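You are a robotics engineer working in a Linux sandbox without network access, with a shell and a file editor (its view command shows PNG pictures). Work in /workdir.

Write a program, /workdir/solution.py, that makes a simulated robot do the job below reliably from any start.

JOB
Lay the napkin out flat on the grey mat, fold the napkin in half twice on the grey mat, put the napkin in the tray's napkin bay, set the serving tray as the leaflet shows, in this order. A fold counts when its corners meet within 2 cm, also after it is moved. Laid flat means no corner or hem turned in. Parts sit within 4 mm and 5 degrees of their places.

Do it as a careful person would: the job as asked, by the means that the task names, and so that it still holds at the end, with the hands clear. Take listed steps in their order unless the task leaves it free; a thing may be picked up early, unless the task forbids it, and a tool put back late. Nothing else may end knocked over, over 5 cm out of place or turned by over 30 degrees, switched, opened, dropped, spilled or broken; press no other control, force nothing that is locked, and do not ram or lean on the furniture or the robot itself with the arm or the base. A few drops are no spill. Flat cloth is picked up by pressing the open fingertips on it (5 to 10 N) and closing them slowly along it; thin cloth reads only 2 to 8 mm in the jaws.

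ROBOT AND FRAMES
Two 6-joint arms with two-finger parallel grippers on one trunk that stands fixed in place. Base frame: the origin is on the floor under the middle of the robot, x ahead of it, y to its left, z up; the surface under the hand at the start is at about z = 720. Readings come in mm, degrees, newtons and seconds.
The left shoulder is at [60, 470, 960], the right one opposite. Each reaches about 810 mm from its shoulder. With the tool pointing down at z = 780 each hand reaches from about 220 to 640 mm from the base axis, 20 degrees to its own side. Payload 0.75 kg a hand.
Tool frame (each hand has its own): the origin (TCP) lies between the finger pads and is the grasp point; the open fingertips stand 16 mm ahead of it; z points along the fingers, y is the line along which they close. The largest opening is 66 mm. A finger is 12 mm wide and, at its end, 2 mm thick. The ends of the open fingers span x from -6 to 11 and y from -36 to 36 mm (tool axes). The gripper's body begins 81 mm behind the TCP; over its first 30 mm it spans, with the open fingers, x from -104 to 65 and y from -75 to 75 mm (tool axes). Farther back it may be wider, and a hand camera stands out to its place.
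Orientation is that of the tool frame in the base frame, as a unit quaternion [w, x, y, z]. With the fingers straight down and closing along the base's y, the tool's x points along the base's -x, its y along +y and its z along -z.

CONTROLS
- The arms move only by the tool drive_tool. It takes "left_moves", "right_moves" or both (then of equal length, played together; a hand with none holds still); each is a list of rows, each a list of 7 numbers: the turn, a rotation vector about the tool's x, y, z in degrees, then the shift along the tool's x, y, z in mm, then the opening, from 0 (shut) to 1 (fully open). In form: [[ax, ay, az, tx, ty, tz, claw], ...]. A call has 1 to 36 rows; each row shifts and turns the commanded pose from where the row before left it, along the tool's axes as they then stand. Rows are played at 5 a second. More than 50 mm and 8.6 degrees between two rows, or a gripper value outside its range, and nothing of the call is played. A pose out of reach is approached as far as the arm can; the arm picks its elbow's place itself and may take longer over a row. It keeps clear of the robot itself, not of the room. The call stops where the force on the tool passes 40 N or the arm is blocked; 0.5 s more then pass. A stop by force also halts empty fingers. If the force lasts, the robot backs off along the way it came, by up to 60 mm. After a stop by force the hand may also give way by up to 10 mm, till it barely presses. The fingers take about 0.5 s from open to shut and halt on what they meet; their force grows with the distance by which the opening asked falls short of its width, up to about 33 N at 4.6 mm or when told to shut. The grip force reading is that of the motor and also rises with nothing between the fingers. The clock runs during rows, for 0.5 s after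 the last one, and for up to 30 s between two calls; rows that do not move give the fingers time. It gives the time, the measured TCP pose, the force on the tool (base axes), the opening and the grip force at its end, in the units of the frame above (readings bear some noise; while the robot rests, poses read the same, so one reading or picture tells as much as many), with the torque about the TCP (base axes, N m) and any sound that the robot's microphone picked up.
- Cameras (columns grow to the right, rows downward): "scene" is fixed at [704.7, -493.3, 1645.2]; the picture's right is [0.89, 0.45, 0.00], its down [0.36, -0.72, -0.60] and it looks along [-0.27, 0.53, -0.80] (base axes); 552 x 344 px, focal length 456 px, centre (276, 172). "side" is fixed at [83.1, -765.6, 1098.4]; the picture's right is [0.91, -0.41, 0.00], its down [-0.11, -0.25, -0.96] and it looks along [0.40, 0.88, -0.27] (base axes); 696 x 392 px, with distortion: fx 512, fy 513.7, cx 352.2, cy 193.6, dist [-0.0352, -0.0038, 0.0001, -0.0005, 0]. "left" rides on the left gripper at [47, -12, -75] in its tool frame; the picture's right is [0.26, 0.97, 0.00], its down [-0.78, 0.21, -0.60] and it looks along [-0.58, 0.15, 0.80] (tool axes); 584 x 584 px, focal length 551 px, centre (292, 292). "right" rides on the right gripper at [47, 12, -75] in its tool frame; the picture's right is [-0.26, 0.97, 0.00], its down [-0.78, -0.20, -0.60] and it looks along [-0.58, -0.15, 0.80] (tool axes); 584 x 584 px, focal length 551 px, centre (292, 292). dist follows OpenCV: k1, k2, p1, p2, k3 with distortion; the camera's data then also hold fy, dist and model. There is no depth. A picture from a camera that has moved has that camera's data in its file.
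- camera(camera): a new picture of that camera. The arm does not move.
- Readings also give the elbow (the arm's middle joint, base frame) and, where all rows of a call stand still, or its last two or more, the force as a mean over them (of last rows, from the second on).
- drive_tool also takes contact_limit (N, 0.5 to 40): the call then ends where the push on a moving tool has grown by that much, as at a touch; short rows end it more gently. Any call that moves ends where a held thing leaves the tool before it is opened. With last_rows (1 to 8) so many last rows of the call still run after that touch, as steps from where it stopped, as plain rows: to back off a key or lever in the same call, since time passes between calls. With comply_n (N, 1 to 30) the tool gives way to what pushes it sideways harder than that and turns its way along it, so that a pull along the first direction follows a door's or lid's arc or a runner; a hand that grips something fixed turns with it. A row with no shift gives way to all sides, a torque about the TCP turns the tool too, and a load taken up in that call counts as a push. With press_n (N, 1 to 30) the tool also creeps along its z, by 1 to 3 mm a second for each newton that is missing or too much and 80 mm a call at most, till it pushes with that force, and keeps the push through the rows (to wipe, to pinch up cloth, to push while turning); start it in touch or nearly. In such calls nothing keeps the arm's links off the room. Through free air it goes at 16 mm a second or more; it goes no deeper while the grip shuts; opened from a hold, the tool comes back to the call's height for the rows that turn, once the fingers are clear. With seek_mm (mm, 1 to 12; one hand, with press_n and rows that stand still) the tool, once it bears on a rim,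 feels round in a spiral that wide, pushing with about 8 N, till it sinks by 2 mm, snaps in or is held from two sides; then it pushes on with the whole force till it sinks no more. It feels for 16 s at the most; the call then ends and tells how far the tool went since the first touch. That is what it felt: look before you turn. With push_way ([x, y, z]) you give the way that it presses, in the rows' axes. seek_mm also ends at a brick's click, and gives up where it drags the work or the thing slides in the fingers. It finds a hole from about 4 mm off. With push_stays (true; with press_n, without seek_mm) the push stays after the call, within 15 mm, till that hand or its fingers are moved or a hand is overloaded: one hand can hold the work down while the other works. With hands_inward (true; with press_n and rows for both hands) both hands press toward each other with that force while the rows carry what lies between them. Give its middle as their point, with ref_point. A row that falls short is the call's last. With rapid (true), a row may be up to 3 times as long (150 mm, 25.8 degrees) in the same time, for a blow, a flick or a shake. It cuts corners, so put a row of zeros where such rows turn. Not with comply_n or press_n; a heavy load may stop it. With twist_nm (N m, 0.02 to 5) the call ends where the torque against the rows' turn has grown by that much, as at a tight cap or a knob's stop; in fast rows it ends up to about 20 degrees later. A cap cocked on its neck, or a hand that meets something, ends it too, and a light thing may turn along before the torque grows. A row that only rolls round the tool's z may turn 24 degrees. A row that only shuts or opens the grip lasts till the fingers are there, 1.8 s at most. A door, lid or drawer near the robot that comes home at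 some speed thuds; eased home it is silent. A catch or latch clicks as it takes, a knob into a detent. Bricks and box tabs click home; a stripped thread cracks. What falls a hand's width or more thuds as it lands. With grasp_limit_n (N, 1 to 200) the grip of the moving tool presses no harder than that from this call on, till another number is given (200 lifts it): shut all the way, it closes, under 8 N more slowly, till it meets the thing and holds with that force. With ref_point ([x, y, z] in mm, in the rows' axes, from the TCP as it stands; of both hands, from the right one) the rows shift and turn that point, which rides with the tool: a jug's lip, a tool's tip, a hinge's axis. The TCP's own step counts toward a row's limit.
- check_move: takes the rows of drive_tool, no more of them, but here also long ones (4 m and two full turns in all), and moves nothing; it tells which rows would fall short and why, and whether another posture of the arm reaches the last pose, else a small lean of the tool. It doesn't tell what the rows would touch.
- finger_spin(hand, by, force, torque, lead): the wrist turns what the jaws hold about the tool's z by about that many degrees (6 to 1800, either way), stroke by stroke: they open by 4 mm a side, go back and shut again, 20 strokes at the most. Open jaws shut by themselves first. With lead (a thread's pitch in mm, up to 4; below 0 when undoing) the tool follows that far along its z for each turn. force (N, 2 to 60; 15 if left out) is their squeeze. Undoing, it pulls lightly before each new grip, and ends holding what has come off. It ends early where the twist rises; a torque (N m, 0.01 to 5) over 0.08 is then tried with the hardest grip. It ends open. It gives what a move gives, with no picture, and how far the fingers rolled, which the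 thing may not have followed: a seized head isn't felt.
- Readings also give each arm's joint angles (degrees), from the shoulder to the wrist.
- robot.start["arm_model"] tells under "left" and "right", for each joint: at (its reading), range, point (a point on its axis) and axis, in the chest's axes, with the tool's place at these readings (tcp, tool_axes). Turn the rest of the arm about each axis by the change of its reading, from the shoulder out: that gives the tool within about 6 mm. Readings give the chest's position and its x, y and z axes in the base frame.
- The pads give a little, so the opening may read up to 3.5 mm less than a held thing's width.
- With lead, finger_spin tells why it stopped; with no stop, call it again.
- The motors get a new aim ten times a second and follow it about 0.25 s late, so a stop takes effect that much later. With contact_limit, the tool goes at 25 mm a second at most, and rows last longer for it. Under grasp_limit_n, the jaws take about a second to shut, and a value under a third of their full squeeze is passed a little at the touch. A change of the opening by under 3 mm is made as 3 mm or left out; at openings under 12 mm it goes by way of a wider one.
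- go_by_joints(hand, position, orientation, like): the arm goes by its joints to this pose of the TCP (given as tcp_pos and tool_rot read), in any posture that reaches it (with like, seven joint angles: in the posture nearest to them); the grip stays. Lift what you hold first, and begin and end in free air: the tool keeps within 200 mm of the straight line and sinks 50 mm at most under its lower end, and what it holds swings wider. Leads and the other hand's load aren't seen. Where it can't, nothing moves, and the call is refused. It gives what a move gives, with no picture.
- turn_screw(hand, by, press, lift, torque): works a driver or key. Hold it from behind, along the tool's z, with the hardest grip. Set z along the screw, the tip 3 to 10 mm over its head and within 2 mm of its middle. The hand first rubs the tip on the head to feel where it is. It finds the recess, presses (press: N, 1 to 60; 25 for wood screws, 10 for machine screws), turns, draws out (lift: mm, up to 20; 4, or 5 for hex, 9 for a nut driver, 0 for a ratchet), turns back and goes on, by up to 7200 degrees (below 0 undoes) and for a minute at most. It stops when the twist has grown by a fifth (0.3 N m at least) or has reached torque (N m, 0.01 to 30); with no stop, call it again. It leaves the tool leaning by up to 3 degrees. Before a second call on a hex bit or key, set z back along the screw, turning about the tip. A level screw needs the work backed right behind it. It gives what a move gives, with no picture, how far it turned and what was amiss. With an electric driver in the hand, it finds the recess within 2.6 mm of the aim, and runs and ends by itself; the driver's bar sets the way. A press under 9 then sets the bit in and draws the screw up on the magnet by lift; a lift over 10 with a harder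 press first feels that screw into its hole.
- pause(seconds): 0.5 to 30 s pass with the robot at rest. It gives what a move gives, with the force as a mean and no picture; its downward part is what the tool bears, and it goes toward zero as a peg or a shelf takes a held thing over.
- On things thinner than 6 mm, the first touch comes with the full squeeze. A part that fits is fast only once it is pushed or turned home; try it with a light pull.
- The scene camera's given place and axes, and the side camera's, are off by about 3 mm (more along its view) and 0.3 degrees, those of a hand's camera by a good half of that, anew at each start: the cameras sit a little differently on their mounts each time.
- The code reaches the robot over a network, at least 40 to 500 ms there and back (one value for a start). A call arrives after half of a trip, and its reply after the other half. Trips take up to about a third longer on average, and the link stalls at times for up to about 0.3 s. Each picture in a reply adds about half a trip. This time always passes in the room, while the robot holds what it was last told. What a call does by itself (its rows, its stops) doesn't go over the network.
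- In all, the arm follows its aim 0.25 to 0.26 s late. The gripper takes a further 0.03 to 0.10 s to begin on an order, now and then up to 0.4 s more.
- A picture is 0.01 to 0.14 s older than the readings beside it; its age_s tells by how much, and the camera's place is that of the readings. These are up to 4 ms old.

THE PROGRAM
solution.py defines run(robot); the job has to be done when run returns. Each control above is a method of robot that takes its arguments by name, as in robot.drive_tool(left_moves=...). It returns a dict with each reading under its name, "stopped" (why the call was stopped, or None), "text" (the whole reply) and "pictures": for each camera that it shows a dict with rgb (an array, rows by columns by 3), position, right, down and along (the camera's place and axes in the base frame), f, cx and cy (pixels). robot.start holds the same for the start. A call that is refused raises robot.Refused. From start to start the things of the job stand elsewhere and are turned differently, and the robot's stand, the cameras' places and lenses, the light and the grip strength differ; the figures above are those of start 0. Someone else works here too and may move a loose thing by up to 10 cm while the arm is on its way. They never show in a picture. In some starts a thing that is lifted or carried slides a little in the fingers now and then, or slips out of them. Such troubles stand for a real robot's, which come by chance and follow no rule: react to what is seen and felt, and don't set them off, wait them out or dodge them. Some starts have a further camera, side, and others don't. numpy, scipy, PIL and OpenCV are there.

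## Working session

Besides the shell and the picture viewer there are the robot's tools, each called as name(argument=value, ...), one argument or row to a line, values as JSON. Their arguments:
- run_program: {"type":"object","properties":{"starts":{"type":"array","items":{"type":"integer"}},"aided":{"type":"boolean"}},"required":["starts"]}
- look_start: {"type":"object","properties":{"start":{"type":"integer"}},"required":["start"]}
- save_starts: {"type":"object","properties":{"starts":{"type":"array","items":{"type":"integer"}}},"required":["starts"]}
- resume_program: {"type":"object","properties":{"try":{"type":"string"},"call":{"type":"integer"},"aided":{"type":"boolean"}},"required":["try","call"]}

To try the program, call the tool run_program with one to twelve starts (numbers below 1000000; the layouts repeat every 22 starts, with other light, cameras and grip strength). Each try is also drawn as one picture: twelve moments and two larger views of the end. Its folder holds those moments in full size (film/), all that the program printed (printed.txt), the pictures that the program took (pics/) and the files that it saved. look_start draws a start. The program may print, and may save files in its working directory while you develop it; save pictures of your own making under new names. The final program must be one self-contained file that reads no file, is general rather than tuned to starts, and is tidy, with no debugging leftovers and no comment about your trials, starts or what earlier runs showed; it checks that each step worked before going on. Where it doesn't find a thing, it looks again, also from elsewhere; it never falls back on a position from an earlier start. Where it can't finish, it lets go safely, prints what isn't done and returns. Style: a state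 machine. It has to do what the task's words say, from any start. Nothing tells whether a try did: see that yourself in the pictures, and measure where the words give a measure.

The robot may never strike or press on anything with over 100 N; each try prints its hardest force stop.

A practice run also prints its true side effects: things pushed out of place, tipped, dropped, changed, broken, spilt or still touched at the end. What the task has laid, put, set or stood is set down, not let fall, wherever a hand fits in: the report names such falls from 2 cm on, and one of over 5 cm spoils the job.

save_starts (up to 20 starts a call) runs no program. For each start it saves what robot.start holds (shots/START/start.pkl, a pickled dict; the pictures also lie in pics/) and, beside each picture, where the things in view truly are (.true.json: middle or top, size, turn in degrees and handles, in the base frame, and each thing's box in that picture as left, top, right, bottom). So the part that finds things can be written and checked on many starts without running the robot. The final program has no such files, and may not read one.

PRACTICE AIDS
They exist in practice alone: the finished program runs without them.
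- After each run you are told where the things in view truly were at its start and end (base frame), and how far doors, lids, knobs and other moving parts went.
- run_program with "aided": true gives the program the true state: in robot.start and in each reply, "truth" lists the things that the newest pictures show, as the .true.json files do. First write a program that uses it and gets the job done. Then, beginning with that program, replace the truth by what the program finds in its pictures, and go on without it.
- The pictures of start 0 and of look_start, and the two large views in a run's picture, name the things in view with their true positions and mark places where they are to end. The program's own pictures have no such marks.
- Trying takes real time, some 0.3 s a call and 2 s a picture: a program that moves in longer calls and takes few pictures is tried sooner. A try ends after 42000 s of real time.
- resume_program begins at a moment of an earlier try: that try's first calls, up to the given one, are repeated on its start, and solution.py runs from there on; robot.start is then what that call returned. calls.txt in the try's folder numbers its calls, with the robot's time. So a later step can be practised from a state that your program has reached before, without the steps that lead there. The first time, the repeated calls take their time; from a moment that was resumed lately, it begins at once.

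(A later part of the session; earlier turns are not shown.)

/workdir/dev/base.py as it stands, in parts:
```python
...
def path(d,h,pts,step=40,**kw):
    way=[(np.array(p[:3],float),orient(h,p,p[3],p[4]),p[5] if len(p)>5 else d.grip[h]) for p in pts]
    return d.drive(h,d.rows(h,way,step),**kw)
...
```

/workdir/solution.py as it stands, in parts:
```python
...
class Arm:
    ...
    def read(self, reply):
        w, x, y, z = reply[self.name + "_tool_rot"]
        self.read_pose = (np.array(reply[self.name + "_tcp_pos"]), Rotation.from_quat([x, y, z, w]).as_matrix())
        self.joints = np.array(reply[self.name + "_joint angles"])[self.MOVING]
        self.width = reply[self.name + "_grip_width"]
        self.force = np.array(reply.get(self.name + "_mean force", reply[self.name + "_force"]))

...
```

View /workdir/view/m.png

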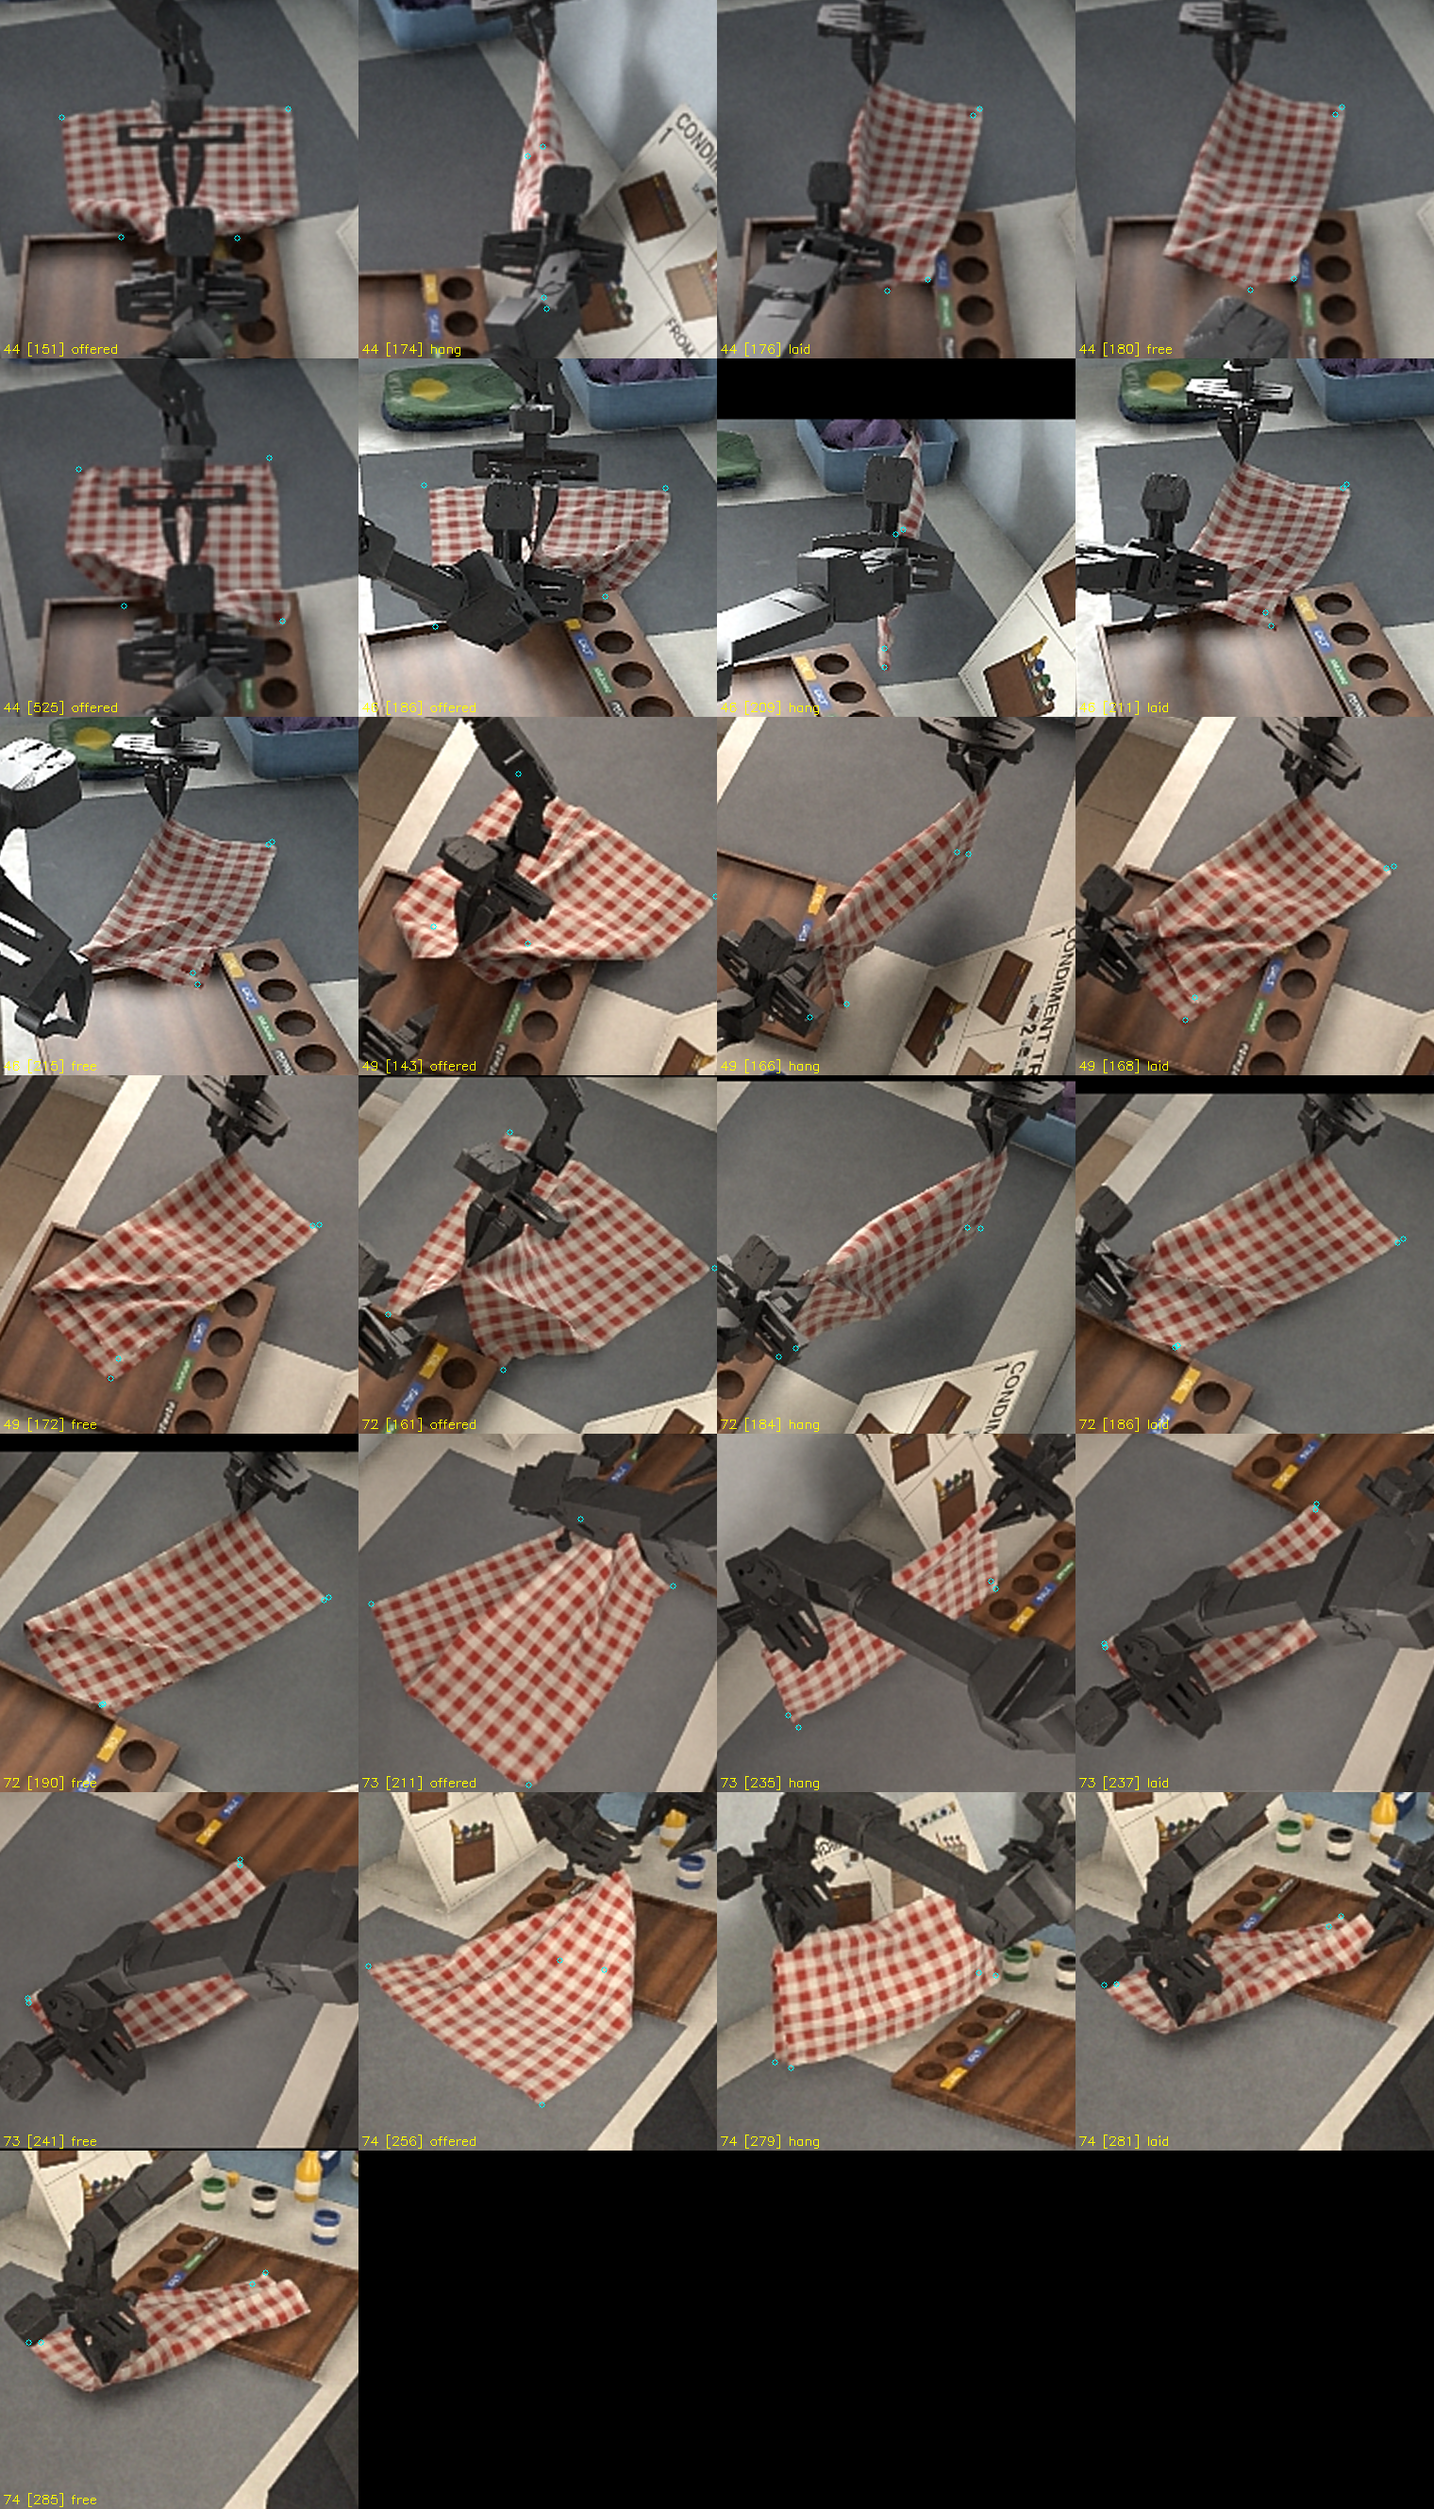

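```bash
cd /workdir && which gcc cc g++ clang tcc as ld rustc go node 2>/dev/null; python3 -c "import numba" 2>&1 | tail -1; python3 - <<'EOF'
import glob,re,os
seen=set(re.findall(r'"""(.*?)"""',open('/workdir/solution.py').read(),re.S))
last=None
for d in sorted(glob.glob('/workdir/runs/*')):
    n=os.path.basename(d)[:3]
    if n==last or int(n)<60 or not os.path.exists(d+'/solution.py'): continue
    last=n
    for name,s in re.findall(r'def (\w+)\([^\n]*\):\n\s+"""(.*?)"""',open(d+'/solution.py').read(),re.S):
        if s not in seen and re.search(r'fold|hem|strip|flap|crease|layer|half|halves|corner|cloth',s+name):
            seen.add(s); print(n,name,s.split('\n')[0][:150])
EOF
```

```text
ModuleNotFoundError: No module named 'numba'
060 flip corner a to corner t; closing along ke*e+kf*f; pinch at ie,jf; set at qe,qf
102 pinch Gather flat cloth between the fingertips, whose middle moves by drift as they close.
102 slide Press the open fingertips on cloth and take it along to the goal, turning it on the way.
102 take_hem With one corner in the right hand, take a hem a little above the opposite corner.
102 lay_double Lay the napkin down doubled on a slant, which leaves a neighbour of the held corner bare.
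102 take_other_hem Pinch the middle of the left hem, which the stripes mark exactly.
102 fold_first Lift the napkin by its middle line and draw it down taut, so that the halves lie on each other.
102 settle_strip Slide the folded strip wholly onto the mat and check its shape.
102 fold_second Pinch the strip's middle, lift it and draw it down taut toward the tray.
108 slide Press the open fingertips on cloth and take it along to the goal.
108 take_hem With one corner in one hand, take a hem just above the opposite corner, where it hangs singly.
110 spread Slide the napkin onto the mat, and away from any corner that lies tucked under.
118 pinch Gather flat cloth between the fingertips; several layers are first pushed up into a ridge.
124 stow Take the folded napkin by its fold and draw it over the tray's rim into the bay.
131 pinch_layers Gather two layers of cloth into a ridge, until the fingers close on both of them.
131 slide Press the open fingertips on cloth and take it along to the goal, on an arc if it is to turn.
131 settle_strip Slide the folded strip wholly onto the mat.
131 swing Turn the folded napkin by drawing one end round: that end which brings it nearest to the goal.
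131 strip_place Where the strip should lie with that yaw, so that its fold can be handed to the right hand.
131 turn_strip Turn the strip on the mat until its fold faces the right arm.
132 fold_first Pinch the middle of the left hem too, and fold the napkin along the line between the hands.
132 fold_second Run the left fingers along the ridge that has risen across the strip, and fold the strip along it.
142 pinch Gather flat cloth between the fingertips; two layers are first pushed up into a ridge that wide.
159 stripe_border The spot, moved that way or back onto the nearest border between two stripes.
159 pinch_middle Pinch the napkin on its middle line, which runs between two stripes, along yaw and close by the spot.
159 turn_strip Turn and slide the strip until it points at the tray, with room to be folded toward it.
159 fold_second Pinch the strip's middle and carry it over the near half, which turns over under the far one.
177 pinch_strip Pinch both layers in the middle of the strip.
177 fold_second Carry the strip's middle over the near half, which turns over under the far one.
181 far_hem The middle of the hem that lies that far from the right hand, and the way out across it.
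181 turn_strip Turn and slide the strip until its fold faces the right arm.
181 hand_over_fold Pinch the middle of the first fold and give it to the right hand.
181 pinch_hems Pinch both hems of the strip in their middle.
183 draw_out Swing the corner that has more room round the grip, away from the other one, until their hem is taut.
183 draws All ways to draw strips along by an end. Places and x axes are complex numbers here.
183 unhandiness How far strips lie from offering the middle of their fold to the right arm.
183 turn_strip Slide the strip wholly onto the mat, and turn it until its fold faces the right arm.
```

```bash
cd /workdir && wc src/*.py && cat src/a_core.py
```

```text
   675   4272  33076 src/a_core.py
    71    434   3563 src/b_calib.py
    99    500   4079 src/c_plan.py
   183   1247  10464 src/d_cloth_sight.py
   103    829   6284 src/e_part_sight.py
   554   3842  31997 src/f_cloth.py
   385   2764  21599 src/g_parts.py
   103    555   5574 src/h_job.py
   107    786   6590 src/z_dev.py
  2280  15229 123226 total
"""Lay out and fold a napkin, put it in the tray's bay and set the condiment tray.

Lengths are in mm and angles in degrees; places are in the robot's base frame.
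"""
import warnings
from collections import Counter

import cv2
import numpy as np
from scipy import ndimage
from scipy.optimize import least_squares
from scipy.spatial.transform import Rotation

TABLE = 720.0
UP = np.array([0.0, 0.0, 1.0])


class Trouble(Exception):
    """A step did not work out."""


# ---------------------------------------------------------------- geometry

def turn(*vector):
    return Rotation.from_rotvec(np.ravel(vector), degrees=True).as_matrix()


def turn_vector(matrix):
    return Rotation.from_matrix(matrix).as_rotvec(degrees=True)


def turn_between(a, b):
    axis = np.cross(a, b)
    return turn(unit(axis) * np.degrees(np.arctan2(norm(axis), np.dot(a, b))))


def norm(v):
    return np.linalg.norm(v, axis=-1)


def unit(v):
    v = np.asarray(v, float)
    return v / np.maximum(norm(v), 1e-9)[..., None]


def heading(angle):
    angle = np.radians(angle)
    return np.stack([np.cos(angle), np.sin(angle), 0 * angle], -1)


def bearing(v):
    return np.degrees(np.arctan2(v[..., 1], v[..., 0]))


def wrap(angle, period=360.0):
    return (angle + period / 2) % period - period / 2


def at(p, z):
    return np.insert(np.asarray(p, float)[..., :2], 2, z, axis=-1)


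def ease(t):
    return t * t * (3 - 2 * t)


# -------------------------------------------------------------------- arms

JAW = 66.0          # widest opening
TIP = 16.0          # the fingertips stand this far ahead of the TCP
ROLL = 168.0        # the wrist rolls this far either way
FINGERS_DOWN = np.diag([-1.0, 1.0, -1.0])
CAMERA_PLACE, CAMERA_SIGHT = np.array([47.0, -12.0, -75.0]), np.array([-0.58, 0.15, 0.80])


def facing(yaw, lean=0.0, side=0.0):
    """Tool axes with the fingers down and closing across yaw, then leaning toward it and to its left."""
    return turn(0, 0, yaw) @ turn(side, -lean, 0) @ FINGERS_DOWN


class Arm:
    """Kinematics of one arm, with the offsets between its motors and its links."""

    LINKS = np.array([[0, 0, 0], [60, 0, 300], [0, 0, 300], [0, 0, 0], [0, 0, 0], [0, 0, 200]], float)
    MOVING = [0, 1, 3, 4, 5, 6]
    GIVE = np.array([0, 1.75, 2.1, 0, 0, 0]) * 1e-4     # degrees for each N mm
    BENCH = np.array([208.0, 615.0, 836.0])     # a corner of the bench that the arms stand on
    HAND = np.array([[-30, 0, -96, 44], [0, 0, -96, 38], [0, 0, -150, 14],
                     [0, 0, -200, 10], [0, 60, -96, 24], [0, -60, -96, 24]], float)  # balls round the hand: place in tool axes, radius

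    def __init__(self, name, start):
        model = start["arm_model"][name]
        self.name, self.side = name, 1 if name == "left" else -1
        self.shoulder = np.array(model["point"][1]) + start["chest position"]
        s = model["axis"][0][2]
        self.axes = np.array([[0, 0, s], [0, 1, 0], [0, 1, 0], [0, 0, s], [0, 1, 0], [0, 0, s]], float)
        self.limits = np.array(model["range"])[self.MOVING]
        self.offsets = np.zeros(6)
        self.mount = np.zeros(6)
        self.lag, self.slack, self.friction = np.zeros(6), np.zeros(6), np.ones(6)
        self.read(start)
        self.command = self.read_pose
        self.opening = min(self.width, JAW)

    def read(self, reply):
        w, x, y, z = reply[self.name + "_tool_rot"]
        self.read_pose = (np.array(reply[self.name + "_tcp_pos"]), Rotation.from_quat([x, y, z, w]).as_matrix())
        self.joints = np.array(reply[self.name + "_joint angles"])[self.MOVING]
        self.width = reply[self.name + "_grip_width"]
        self.force = np.array(reply.get(self.name + "_mean force", reply[self.name + "_force"]))

    def chain(self, q):
        """The tool's pose, and each joint's axis and place."""
        p, R, axes, places = self.shoulder, np.eye(3), [], []
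        for axis, link, angle in zip(self.axes, self.LINKS, q):
            axes.append(R @ axis)
            places.append(p)
            R = R @ turn(axis * angle)
            p = p + R @ link
        return p, R, np.array(axes), np.array(places)

    def solve(self, p, R, near=np.zeros(6)):
        """Joint angles for a pose, elbow up and forearm rolled as in near; None if it is too far or too near."""
        wrist = p - R @ self.LINKS[5] - self.shoulder
        upper, fore, far = norm(self.LINKS[1]), norm(self.LINKS[2]), norm(wrist)
        if not 60 < far < upper + fore - 2:
            return None
        crank = np.degrees(np.arctan2(self.LINKS[1, 0], self.LINKS[1, 2]))
        lean = np.degrees(np.arctan2(norm(wrist[:2]), wrist[2])
                          - np.arccos((upper ** 2 + far ** 2 - fore ** 2) / (2 * upper * far)))
        bend = np.degrees(np.arccos((far ** 2 - upper ** 2 - fore ** 2) / (2 * upper * fore)))
        rest = (turn(0, 0, bearing(wrist)) @ turn(0, lean + bend, 0)).T @ R
        s = self.axes[0, 2]
        roll = s * near[3] + wrap(bearing(rest[:, 2]) - s * near[3], 180)
        rest = turn(0, 0, -roll) @ rest
        pitch = np.degrees(np.arctan2(rest[0, 2], rest[2, 2]))
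        spin = bearing((turn(0, -pitch, 0) @ rest)[:, 0])
        return np.array([s * bearing(wrist), lean - crank, bend + crank, s * roll, pitch, s * spin])

    def posture(self, p, R):
        """The joint angles for a pose close to the present one."""
        q = self.solve(p, R, self.joints)
        if q is None:
            raise Trouble(f"the {self.name} hand cannot reach {np.round(p)}")
        return q

    def reaches(self, p, R, spare=1.0):
        q, margin = self.solve(p, R), spare * np.array([2, 2, 2, 5, 5, 5])
        if q is None or not 23 + margin[2] < q[2] < 155 - margin[2]:
            return False
        hand = p + self.HAND[:, :3] @ R.T
        if np.any(norm(np.maximum(np.abs(hand) - self.BENCH, 0)) < self.HAND[:, 3] + 4 * spare) or p[0] < 190 and p[2] < 880:
            return False
        q = q - self.offsets
        return bool(np.all(q > self.limits[:, 0] + margin) and np.all(q < self.limits[:, 1] - margin))

    def line(self, first, p, R):
        """Joint angles that take the TCP straight from a posture to a pose, without swinging the wrist over."""
        last = self.solve(p, R)
        if last is None:
            raise Trouble(f"the {self.name} hand cannot reach {np.round(p)}")
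        ends = np.array([[*place, *self.stance(place, axes)] for place, axes in (self.chain(first)[:2], (p, R))])
        keys = np.linspace(*ends, 13)
        try:
            q = [first]
            for key in keys[1:-1]:
                q.append(self.solve(key[:3], self.nearest_attitude(key[:3], *key[3:], spare=0.0), q[-1]))
            q = np.array(q + [self.solve(p, R, q[-1])])
            steps = np.abs(np.diff(q[:, 3:], axis=0))
            if (steps.max() < 40 and np.abs(q[:, 3]).max() < 140 and np.abs(q[:, 5]).max() < 174
                    and steps[np.abs(q[1:, 4]) < 8, 0].sum() < 6):
                return q
        except Trouble:
            pass
        if abs(last[4]) < 3:
            last[3], last[5] = first[3], np.clip(last[3] + last[5] - first[3], -ROLL, ROLL)
        q = np.linspace(first, last, 13)
        share = np.concatenate([[0], np.cumsum(np.clip(np.abs(q[1:, 4] + q[:-1, 4]) / 2 - 6, 0.01, 15))])
        rolled = first[3] + (last[3] - first[3]) * share / share[-1]
        q[:, 3], q[:, 5] = rolled, np.clip(q[:, 5] + q[:, 3] - rolled, -174, 174)
        for joints, key in zip(q[1:-1], keys[1:-1]):
            for _ in range(4):
                here, _, axes, places = self.chain(joints)
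                step = np.linalg.lstsq(np.cross(axes[:3], here - places[:3]).T, key[:3] - here, rcond=0.05)[0]
                joints[:3] = np.clip(joints[:3] + np.clip(np.degrees(step), -15, 15), [-170, -100, 25], [170, 68, 153])
        return q

    def yielding(self, q, newtons):
        """How far beyond a posture the soft joints must be sent to press down that hard in it."""
        p, _, axes, places = self.chain(q)
        return (np.cross(p - places, -UP) * axes).sum(1) * self.GIVE * newtons

    def play(self, q):
        """How far friction holds each joint behind its aim; the shoulder's grows with its load."""
        out = norm((self.chain(q)[3][5] - self.shoulder)[:2])
        return self.friction * [0.1, 0.07 + 0.0017 * out, 0.26, 0.1, 0.15, 0.1]

    def strength(self, p, R):
        """How hard the hand can press down in a pose before a joint is sent to its limit."""
        q = self.solve(p, R)
        return next((newtons for newtons in range(32, 0, -4) if self.reaches(*self.chain(q + self.yielding(q, newtons))[:2], 0.3)), 0)

    def row(self, p, R, opening):
        """The row that moves the command on to a pose; slack keeps which way each joint was last pulled."""
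        (last_p, last_R), self.command, self.opening = self.command, (p, R), opening
        before, after = self.solve(last_p, last_R, self.joints), self.solve(p, R, self.joints)
        if before is not None and after is not None:
            self.slack = np.clip(self.slack + wrap(after - before) / self.play(after), -1, 1)
        return [float(v) for v in (*turn_vector(last_R.T @ R), *(last_R.T @ (p - last_p)), np.clip(opening / JAW, 0, 1))]

    def gauge(self):
        """Note how far the joints lag behind their aims; the hand must be free."""
        self.lag = self.posture(*self.command) - self.posture(*self.read_pose)

    def error(self, q, offsets=None):
        """The shift and turn that take a read pose to the true one."""
        p, R = self.chain(q)[:2]
        true_p, true_R = self.chain(q + (self.offsets if offsets is None else offsets))[:2]
        change = true_R @ R.T
        return true_p - change @ p, change

    @property
    def pose(self):
        shift, change = self.error(self.joints)
        return shift + change @ self.read_pose[0], change @ self.read_pose[1]

    @property
    def place(self):
        return self.pose[0]

    @property
    def tips(self):
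        p, R = self.pose
        return p + R[:, 2] * TIP

    @property
    def holds(self):
        return self.opening == 0 and self.width > 0.25

    def azimuth(self, p):
        return bearing(np.asarray(p[:2]) - self.shoulder[:2])

    def attitude(self, p, lean=0.0, roll=0.0, side=0.0):
        """Fingers down, rolled about themselves, then leaning away from the shoulder and to its left."""
        return facing(self.azimuth(p), lean, side) @ turn(0, 0, -roll)

    def stance(self, p, R):
        """The lean, roll and side that attitude() takes for this pose."""
        local = turn(0, 0, -self.azimuth(p)) @ R
        swing = turn_between(-UP, local[:, 2])
        side, back, _ = turn_vector(swing)
        return -back, bearing((swing.T @ local @ FINGERS_DOWN)[:, 0]), side

    def nearest_attitude(self, p, lean, roll, side=0.0, spare=1.0):
        """The attitude, with its lean changed as little as the arm's reach demands."""
        for change in sorted(range(-70, 71), key=abs):
            R = self.attitude(p, lean + change, roll, side)
            if self.reaches(p, R, spare):
                return R
        raise Trouble(f"the {self.name} hand cannot reach {np.round(p)}")

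    def aim(self, p, lean=0.0, yaw=None, opening=None):
        """A stop for Body.go(); with the fingers down the camera looks toward yaw and they close across it."""
        return self.rolled(p, lean, 0.0 if yaw is None else np.clip(wrap(yaw - self.azimuth(p)), -ROLL, ROLL), opening)

    def rolled(self, p, lean, roll, opening=None):
        p = np.asarray(p, float)
        return p, self.nearest_attitude(p, lean, roll), opening

    def handy(self, p, yaw, most=90.0):
        """Of yaw and its opposite, the one that rolls the wrist less, and by no more than most."""
        return self.azimuth(p) + np.clip(wrap(yaw - self.azimuth(p), 180), -most, most)

    def poised(self, spot, R, opening=None):
        """A stop with the fingertips on a spot, leaning away from R as little as the reach demands."""
        out = np.cross(heading(self.azimuth(spot)), UP)
        for lean in sorted(range(-30, 61, 2), key=abs):
            axes = turn(out * lean) @ R
            if self.reaches(spot - axes[:, 2] * TIP, axes, 1.5):
                return spot - axes[:, 2] * TIP, axes, opening
        raise Trouble(f"the {self.name} hand cannot reach {np.round(spot)}")

    def standing(self, spot, yaw, lean=0.0):
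        """Tool axes with both fingertips on a spot, closing across yaw and leaning as near to lean as may be."""
        for change in sorted(range(-44, 45, 2), key=abs):
            R = facing(yaw, lean + change)
            if all(self.reaches(spot - R[:, 2] * TIP + rise * UP, R, spare) for rise, spare in ((-24, 0), (0, 1.5), (50, 1.5))):
                return R
        raise Trouble(f"the {self.name} hand cannot stand at {np.round(spot)}")

    def pointing(self, p, yaw, lean, opening=None):
        """A stop with the fingers as near to that yaw and lean as the reach allows."""
        ways = [(way, change) for way in np.linspace(yaw, self.azimuth(p), 6) for change in range(-30, 22, 3)]
        for way, change in sorted(ways, key=lambda option: abs(option[0] - yaw) + abs(option[1])):
            if self.reaches(p, facing(way, lean + change)):
                return p, facing(way, lean + change), opening
        raise Trouble(f"the {self.name} hand cannot reach {np.round(p)}")

    def within_reach(self, x, radius):
        """The spot on the table at that x and that far from the shoulder, toward the other arm."""
        across = np.sqrt(radius ** 2 - (x - self.shoulder[0]) ** 2)
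        return np.array([x, self.shoulder[1] - self.side * across, TABLE])

    def overlooking(self, spot, height):
        """A stop from which the camera looks down at a spot, as steeply as the arm allows."""
        out = heading(self.azimuth(spot))
        ways = [(slant, share) for slant in range(0, 66, 3) for share in (1.0, 0.88, 0.76)]
        for slant, share in sorted(ways, key=lambda way: way[0] - 200 * way[1]):
            stop = self.sighting(spot + height * share * (turn(np.cross(out, UP) * slant) @ UP), spot, bearing(out))
            if stop:
                return stop
        raise Trouble(f"the {self.name} camera cannot look at {np.round(spot)}")

    def sighting(self, eye, target, yaw=None):
        """A stop that puts the hand's camera at eye, looking at target; None if it is out of reach."""
        mirror = np.array([1, self.side, 1])
        way = unit(np.asarray(target, float) - eye)
        yaw = bearing(way) if yaw is None else yaw
        tilt = np.degrees(np.arctan2(way @ heading(yaw), -way[2]))
< truncated lines 331-409 >
....right = Arm("left", robot.start), Arm("right", robot.start)
        self.arms = (self.left, self.right)

    def other(self, arm):
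        return self.right if arm is self.left else self.left

    def take(self, reply):
        for arm in self.arms:
            arm.read(reply)
        return reply

    def view(self, camera):
        arm = camera if isinstance(camera, Arm) else None
        name = arm.name if arm else camera
        return View(name, self.robot.camera(camera=name)["pictures"][name], arm)

    def wait(self, seconds):
        self.take(self.robot.pause(seconds=seconds))

    def drive(self, aims, **options):
        """Play rows through the aims, {arm: [(place, axes, opening), ...]} as the motors read them.

        Returns why they were cut short, or None.
        """
        count = len(next(iter(aims.values())))
        for first in range(0, count, self.ROWS):
            moves = {arm.name + "_moves": [arm.row(*pose) for pose in poses[first:first + self.ROWS]] for arm, poses in aims.items()}
            reply = self.take(self.robot.drive_tool(**moves, **options))
            stopped = reply["stopped"] or next((key for key in reply if "out of reach" in key), None)
            if stopped:
                for arm in aims:
                    arm.command, arm.slack = arm.read_pose, np.zeros(6)
                return stopped
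        return None

    def follow(self, curves, speed=200.0, **options):
        """Move along curves, {arm: t -> (joint angles, opening)} with t from 0 to 1, at up to speed mm/s."""
        gaps = {}
        for arm, curve in curves.items():
            p, R = arm.chain(curve(0)[0] - arm.offsets)[:2]
            gaps[arm] = arm.command[0] - p, turn_vector(arm.command[1] @ R.T)

        def aims_at(arm, times):
            for t in times:
                q, opening = curves[arm](t)
                p, R = arm.chain(q - arm.offsets)[:2]
                left = max(0.0, 1 - 4 * t)
                yield p + gaps[arm][0] * left, turn(gaps[arm][1] * left) @ R, opening

        fine = np.linspace(0, 1, 61)
        effort = np.zeros(len(fine) - 1)
        for arm, curve in curves.items():
            poses = list(aims_at(arm, fine))
            effort = np.maximum(effort, np.abs(np.diff([curve(t)[0] for t in fine], axis=0)).max(1) / 14)
            effort = np.maximum(effort, [max(norm(b[0] - a[0]) / min(speed / 5, self.ROW_MM),
                                             norm(turn_vector(a[1].T @ b[1])) / self.ROW_DEGREES)
                                         for a, b in zip(poses, poses[1:])])
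        done = np.concatenate([[0], np.cumsum(effort + 1e-6)])
        ramp = 2 if done[-1] > 2 else 0
        for count in range(int(np.ceil(done[-1])) + ramp, 400):
            steps = np.minimum(np.minimum(np.arange(count) + 1, count - np.arange(count)), ramp + 1)
            times = np.interp(np.cumsum(steps) / steps.sum() * done[-1], done, fine)
            aims = {arm: list(aims_at(arm, times)) for arm in curves}
            if all(norm(b[0] - a[0]) < 49.5 and norm(turn_vector(a[1].T @ b[1])) < 8.5
                   for arm, poses in aims.items() for a, b in zip([arm.command] + poses, poses)):
                return self.drive(aims, **options)
        raise Trouble("no smooth way was found for the arm")

    def route(self, arm, *stops):
        """A curve from here through stops (place, axes, opening); None keeps a value."""
        joints, openings = [arm.joints + arm.offsets], [arm.opening]
        for p, R, opening in stops:
            if R is None:
                R = arm.nearest_attitude(p, *arm.stance(*arm.chain(joints[-1])[:2]))
            joints += list(arm.line(joints[-1], p, R)[1:])
            openings.append(openings[-1] if opening is None else opening)
        table = np.column_stack([joints, np.interp(np.linspace(0, 1, len(joints)), np.linspace(0, 1, len(openings)), openings)])

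        def curve(t):
            row = np.array([np.interp(t, np.linspace(0, 1, len(table)), column) for column in table.T])
            return row[:6], row[6]
        return curve

    def move(self, stops, **options):
        """Take arms through their stops, {arm: [stop, ...]}; a way that falls short is taken up again."""
        for _ in range(3):
            stopped = self.follow({arm: self.route(arm, *way) for arm, way in stops.items()}, **options)
            if not stopped:
                return
            if "out of reach" not in stopped:
                raise Trouble(stopped)
            stops = {arm: way[-1:] for arm, way in stops.items()}
        raise Trouble("an arm did not get where it was sent")

    def go(self, arm, *stops, **options):
        self.move({arm: stops}, **options)

    def go_both(self, left_stops, right_stops, **options):
        self.move({self.left: left_stops, self.right: right_stops}, **options)

    def grip(self, arm, opening, rows=1, **options):
        return self.drive({arm: [(*arm.command, w) for w in np.linspace(arm.opening, opening, rows + 1)[1:]]},
                          **options)

    def play_joints(self, arm, aims):
        """Send the motors through (joint angles, opening), in as many rows as that takes."""
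        poses = [(*arm.command, arm.opening)]
        for q, opening in aims:
            (last_p, last_R, last_opening), (p, R) = poses[-1], arm.chain(q - arm.offsets)[:2]
            twist = turn_vector(R @ last_R.T)
            for share in np.linspace(0, 1, 2 + int(max(norm(p - last_p) / self.ROW_MM, norm(twist) / self.ROW_DEGREES)))[1:]:
                poses.append((last_p + (p - last_p) * share, turn(twist * share) @ last_R, last_opening + (opening - last_opening) * share))
        return self.drive({arm: poses[1:]})

    def feel_friction(self, arm):
        """Come to the present posture from either side, to learn how far friction holds the shoulder and the elbow back."""
        q, lags = arm.posture(*arm.command) + arm.offsets, []
        for way in (1, -1):
            self.play_joints(arm, [(q - way * step, arm.opening) for step in (2, 4, 4, 3, 2, 1.2, 0.5, 0)])
            arm.gauge()
            lags.append(arm.lag)
        log('   friction', arm.name, np.round((lags[0] - lags[1]) / 2 / arm.play(q), 2).tolist(), np.round((lags[0] + lags[1]) / 2, 2).tolist())  #D
        arm.friction[1:3] *= np.clip((lags[0] - lags[1]) / 2 / arm.play(q), 0.3, 2)[1:3]

    def trace(self, arm, poses, newtons=0.0):
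        """Take a free hand exactly through poses (place, axes): each joint is sent ahead by its play, the way it turns."""
        arm.gauge()
        last, pulled, aims = arm.solve(*arm.pose, arm.joints), arm.slack, []
        play = arm.play(last)
        sag = arm.lag - play * pulled
        for p, R in poses:
            q = arm.posture(p, R)
            moved = np.abs(q - last) > 0.12
            pulled, last = np.where(moved, np.sign(q - last), pulled), np.where(moved, q, last)
            arm.lag = sag + play * pulled
            aims.append((q + arm.yielding(q, newtons) + arm.lag, arm.opening))
        return self.play_joints(arm, aims)

    def settle(self, arm, p, R=None, within=1.5, tries=3):
        """Work off what the soft joints lag behind a pose."""
        for _ in range(tries):
            here, axes = arm.pose
            twist = np.zeros(3) if R is None else turn_vector(R @ axes.T)
            if norm(p - here) < within and norm(twist) < within / 2:
                break
            step = (p - here) * min(1.0, 20 / max(norm(p - here), 1e-6))
            if self.drive({arm: [(arm.command[0] + step, turn(np.clip(twist, -3, 3)) @ arm.command[1], arm.opening)]}):
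                break

    def bear(self, arm, poses, newtons):
        """Press the fingertips down through poses (place of the tips, axes, opening)."""
        postures = [(arm.posture(tips - R[:, 2] * TIP, R), opening) for tips, R, opening in poses]
        return self.play_joints(arm, [(q + arm.yielding(q, newtons) + arm.lag, opening) for q, opening in postures])

    def touch(self, arm, spot, R, opening, within=2.0):
        """Set the fingertips down on a spot; returns the spot at the height at which they met it."""
        over, miss = spot - R[:, 2] * TIP, np.zeros(3)
        self.go(arm, (over + 50 * UP, R, opening), (over + 20 * UP, R, opening), speed=160)
        for tries_left in (2, 1, 0):
            for height in (14, 7):
                self.settle(arm, over + height * UP - miss, R, within=1.0, tries=1)
            if arm.tips[2] > spot[2] + 11:
                self.settle(arm, over + 7 * UP - miss, R, within=1.0, tries=1)
            arm.gauge()
            self.bear(arm, [(spot - miss + UP * z, R, opening) for z in (3, 0, 0)], 2)
            for _ in range(4):
                height = arm.tips[2]
                self.bear(arm, [(at(spot - miss, height), R, opening)], 4)
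                if height - arm.tips[2] < 1.2:
                    break
            off = at(arm.tips - spot, 0)
            if not tries_left or abs(off @ R[:, 1]) < within and norm(off) < 2.5 * within:
                return at(spot - miss, arm.tips[2])
            miss = miss + 0.6 * off
            self.go(arm, (over + 30 * UP, R, opening))

    def hover(self, arm, p, R, opening=None):
        """Bring the free hand exactly to a pose from above, so that its joints are ready to go on downward."""
        self.go(arm, (p + 26 * UP, R, opening), speed=110)
        for rises in ((18, 12), (5, 0)):
            ceiling = max(arm.place[2] - 2, p[2] - 3)
            self.trace(arm, [(at(p, min(p[2] + rise, ceiling)), R) for rise in rises])
            log('      hover', round(ceiling + 2 - p[2]), arm.place - p)  #D

    def lower(self, arm, poses):
        """Lower what the hand holds exactly along poses (place, axes), pressing lightly on what it meets."""
        first, R = poses[0]
        self.hover(arm, first + 9 * UP, R)
        log('      over', arm.place - first - 9 * UP)  #D
        self.trace(arm, [(first + rise * UP, R) for rise in (5, 2.5)] + poses, 1.5)
        log('      down', arm.place - poses[-1][0], arm.force)  #D

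    def push(self, arm, pushes, enough=np.inf):
        """Push straight down with growing force, or until the hand has sunk far enough, and ease off."""
        tips, R, most = arm.tips, arm.pose[1], max(arm.strength(*arm.pose), 8)
        for newtons in pushes:
            self.bear(arm, [(at(tips, arm.tips[2] - 1), R, arm.opening)] * 2, min(newtons, most))
            log('      push', min(newtons, most), arm.tips - tips, arm.force)  #D
            if newtons >= most or norm(arm.force) > 28 or newtons > 12 and tips[2] - arm.tips[2] > enough:
                break
        self.bear(arm, [(at(tips, arm.tips[2]), R, arm.opening)], 0)

    def pinch(self, arm, spot, R, opening, newtons=5.0, within=2.0):
        """Gather flat cloth between the fingertips."""
        spot = self.touch(arm, spot, R, opening, within)
        widths = [opening, *np.linspace(opening, 0, 2 + int(opening / 5))]
        for _ in range(3):
            if not self.bear(arm, [(spot, R, width) for width in widths], newtons):
                break
            widths = np.linspace(arm.width, 0, 2 + int(arm.width / 5))
        log('   pinch', spot, 'tips', arm.tips - spot, 'w', arm.width, 'F', arm.force)  #D
        self.check_grip(arm)

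    def check_grip(self, arm, least=0.3, back=(0, 0, 0)):
        if arm.width < least:
            self.let_go(arm, back)
            raise Trouble("the fingers did not get hold of the cloth")

    def nip(self, arm, spot, R, opening):
        """Close the fingertips on a spot without pressing down, so that they take only what stands higher."""
        p = spot - R[:, 2] * TIP
        self.go(arm, (p + 75 * UP, R, opening), speed=180)
        self.hover(arm, p + 16 * UP, R)
        self.trace(arm, [(p + rise * UP, R) for rise in (10, 5, 2, 0)])
        pic(self, arm, 'nip'); log('   toe', arm.place - p)  #D
        self.grip(arm, 0, 5)
        log('   nip w', arm.width)  #D
        self.check_grip(arm)

    def arch(self, arm, spot, R):
        """Push cloth up into an arch between the fingertips and leave it standing; returns the height of its foot."""
        spot = self.touch(arm, spot, R, JAW, within=3)
        self.bear(arm, [(spot, R, width) for width in [JAW, *np.linspace(JAW, 40, 8)]], 12)
        self.bear(arm, [(spot + UP * rise, R, 40) for rise in (6, 12, 12)], 0)
        return spot[2]

    def scoop(self, arm, edge, way, depth):
        """Slip the lower of the slanted fingers that way under a raised edge, and close on it."""
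        R, gape = facing(bearing(way) - 90, 0, 45), 54
        p = edge + unit(way + UP) * gape / 2 - R[:, 2] * TIP
        self.go(arm, (p - way * 10 + 70 * UP, R, gape), speed=180)
        self.hover(arm, p - way * 10 + 14 * UP, R)
        self.trace(arm, [(p - way * 8 + rise * UP, R) for rise in (8, 3, 1)])
        self.trace(arm, [(p + way * run, R) for run in np.linspace(-6, depth, 5)])
        pic(self, arm, 'scoop'); log('   toe', arm.place - p)  #D
        self.grip(arm, 0, 4)
        log('   scoop w', arm.width)  #D

    def wipe(self, arm, spot, way):
        """Pin cloth on a spot with one fingertip, and sweep the other that way, close over it."""
        R = turn(np.cross(way, UP) * 5) @ arm.standing(spot, arm.handy(spot, bearing(way) + 90))
        line = R[:, 1] * np.sign(R[:, 1] @ way)
        spot = self.touch(arm, spot + line * 7, R, 14, within=4) - line * 7
        self.bear(arm, [(spot + line * width / 2, R, width) for width in np.linspace(14, JAW, 8)], 3)
        self.go(arm, (arm.place + 70 * UP, None, None))

    def slide(self, arm, spot, goal, turned=0.0):
        """Press the open fingertips on cloth and take it along to the goal, turning with it."""
        yaw = arm.azimuth((spot + goal) / 2)
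        first, last = arm.standing(spot, yaw - turned / 2), arm.standing(goal, yaw + turned / 2)
        way, spot = at(goal - spot, 0), self.touch(arm, spot, first, 40, within=6)
        self.bear(arm, [(spot + way * t, turn(turn_vector(last @ first.T) * t) @ first, 40)
                        for t in ease(np.linspace(0, 1, 4 + int(norm(way) / 18)))], 6)
        self.go(arm, (arm.place + 60 * UP, None, None))

    def smooth_out(self, arm, way):
        """Set pinched cloth down that way on, and stroke it flat with the opening fingers."""
        tips, R = arm.tips, arm.pose[1]
        spot, arm.lag = at(tips + way, TABLE), np.zeros(6)
        self.go(arm, (spot - way * 0.4 + 12 * UP - R[:, 2] * TIP, R, None), speed=80)
        self.bear(arm, [(spot, R, 0)], 1)
        self.bear(arm, [(spot, R, opening) for opening in (0, 14, 28, 42)], 3)
        self.go(arm, (arm.place + 90 * UP, None, None))

    def let_go(self, arm, back=(0, 0, 0)):
        """Open a little, so that the fingers take no cloth along, and rise."""
        self.grip(arm, 24, 2)
        self.go(arm, (arm.place + back + 20 * UP, None, None), (arm.place + back + 90 * UP, None, JAW), speed=140)
```

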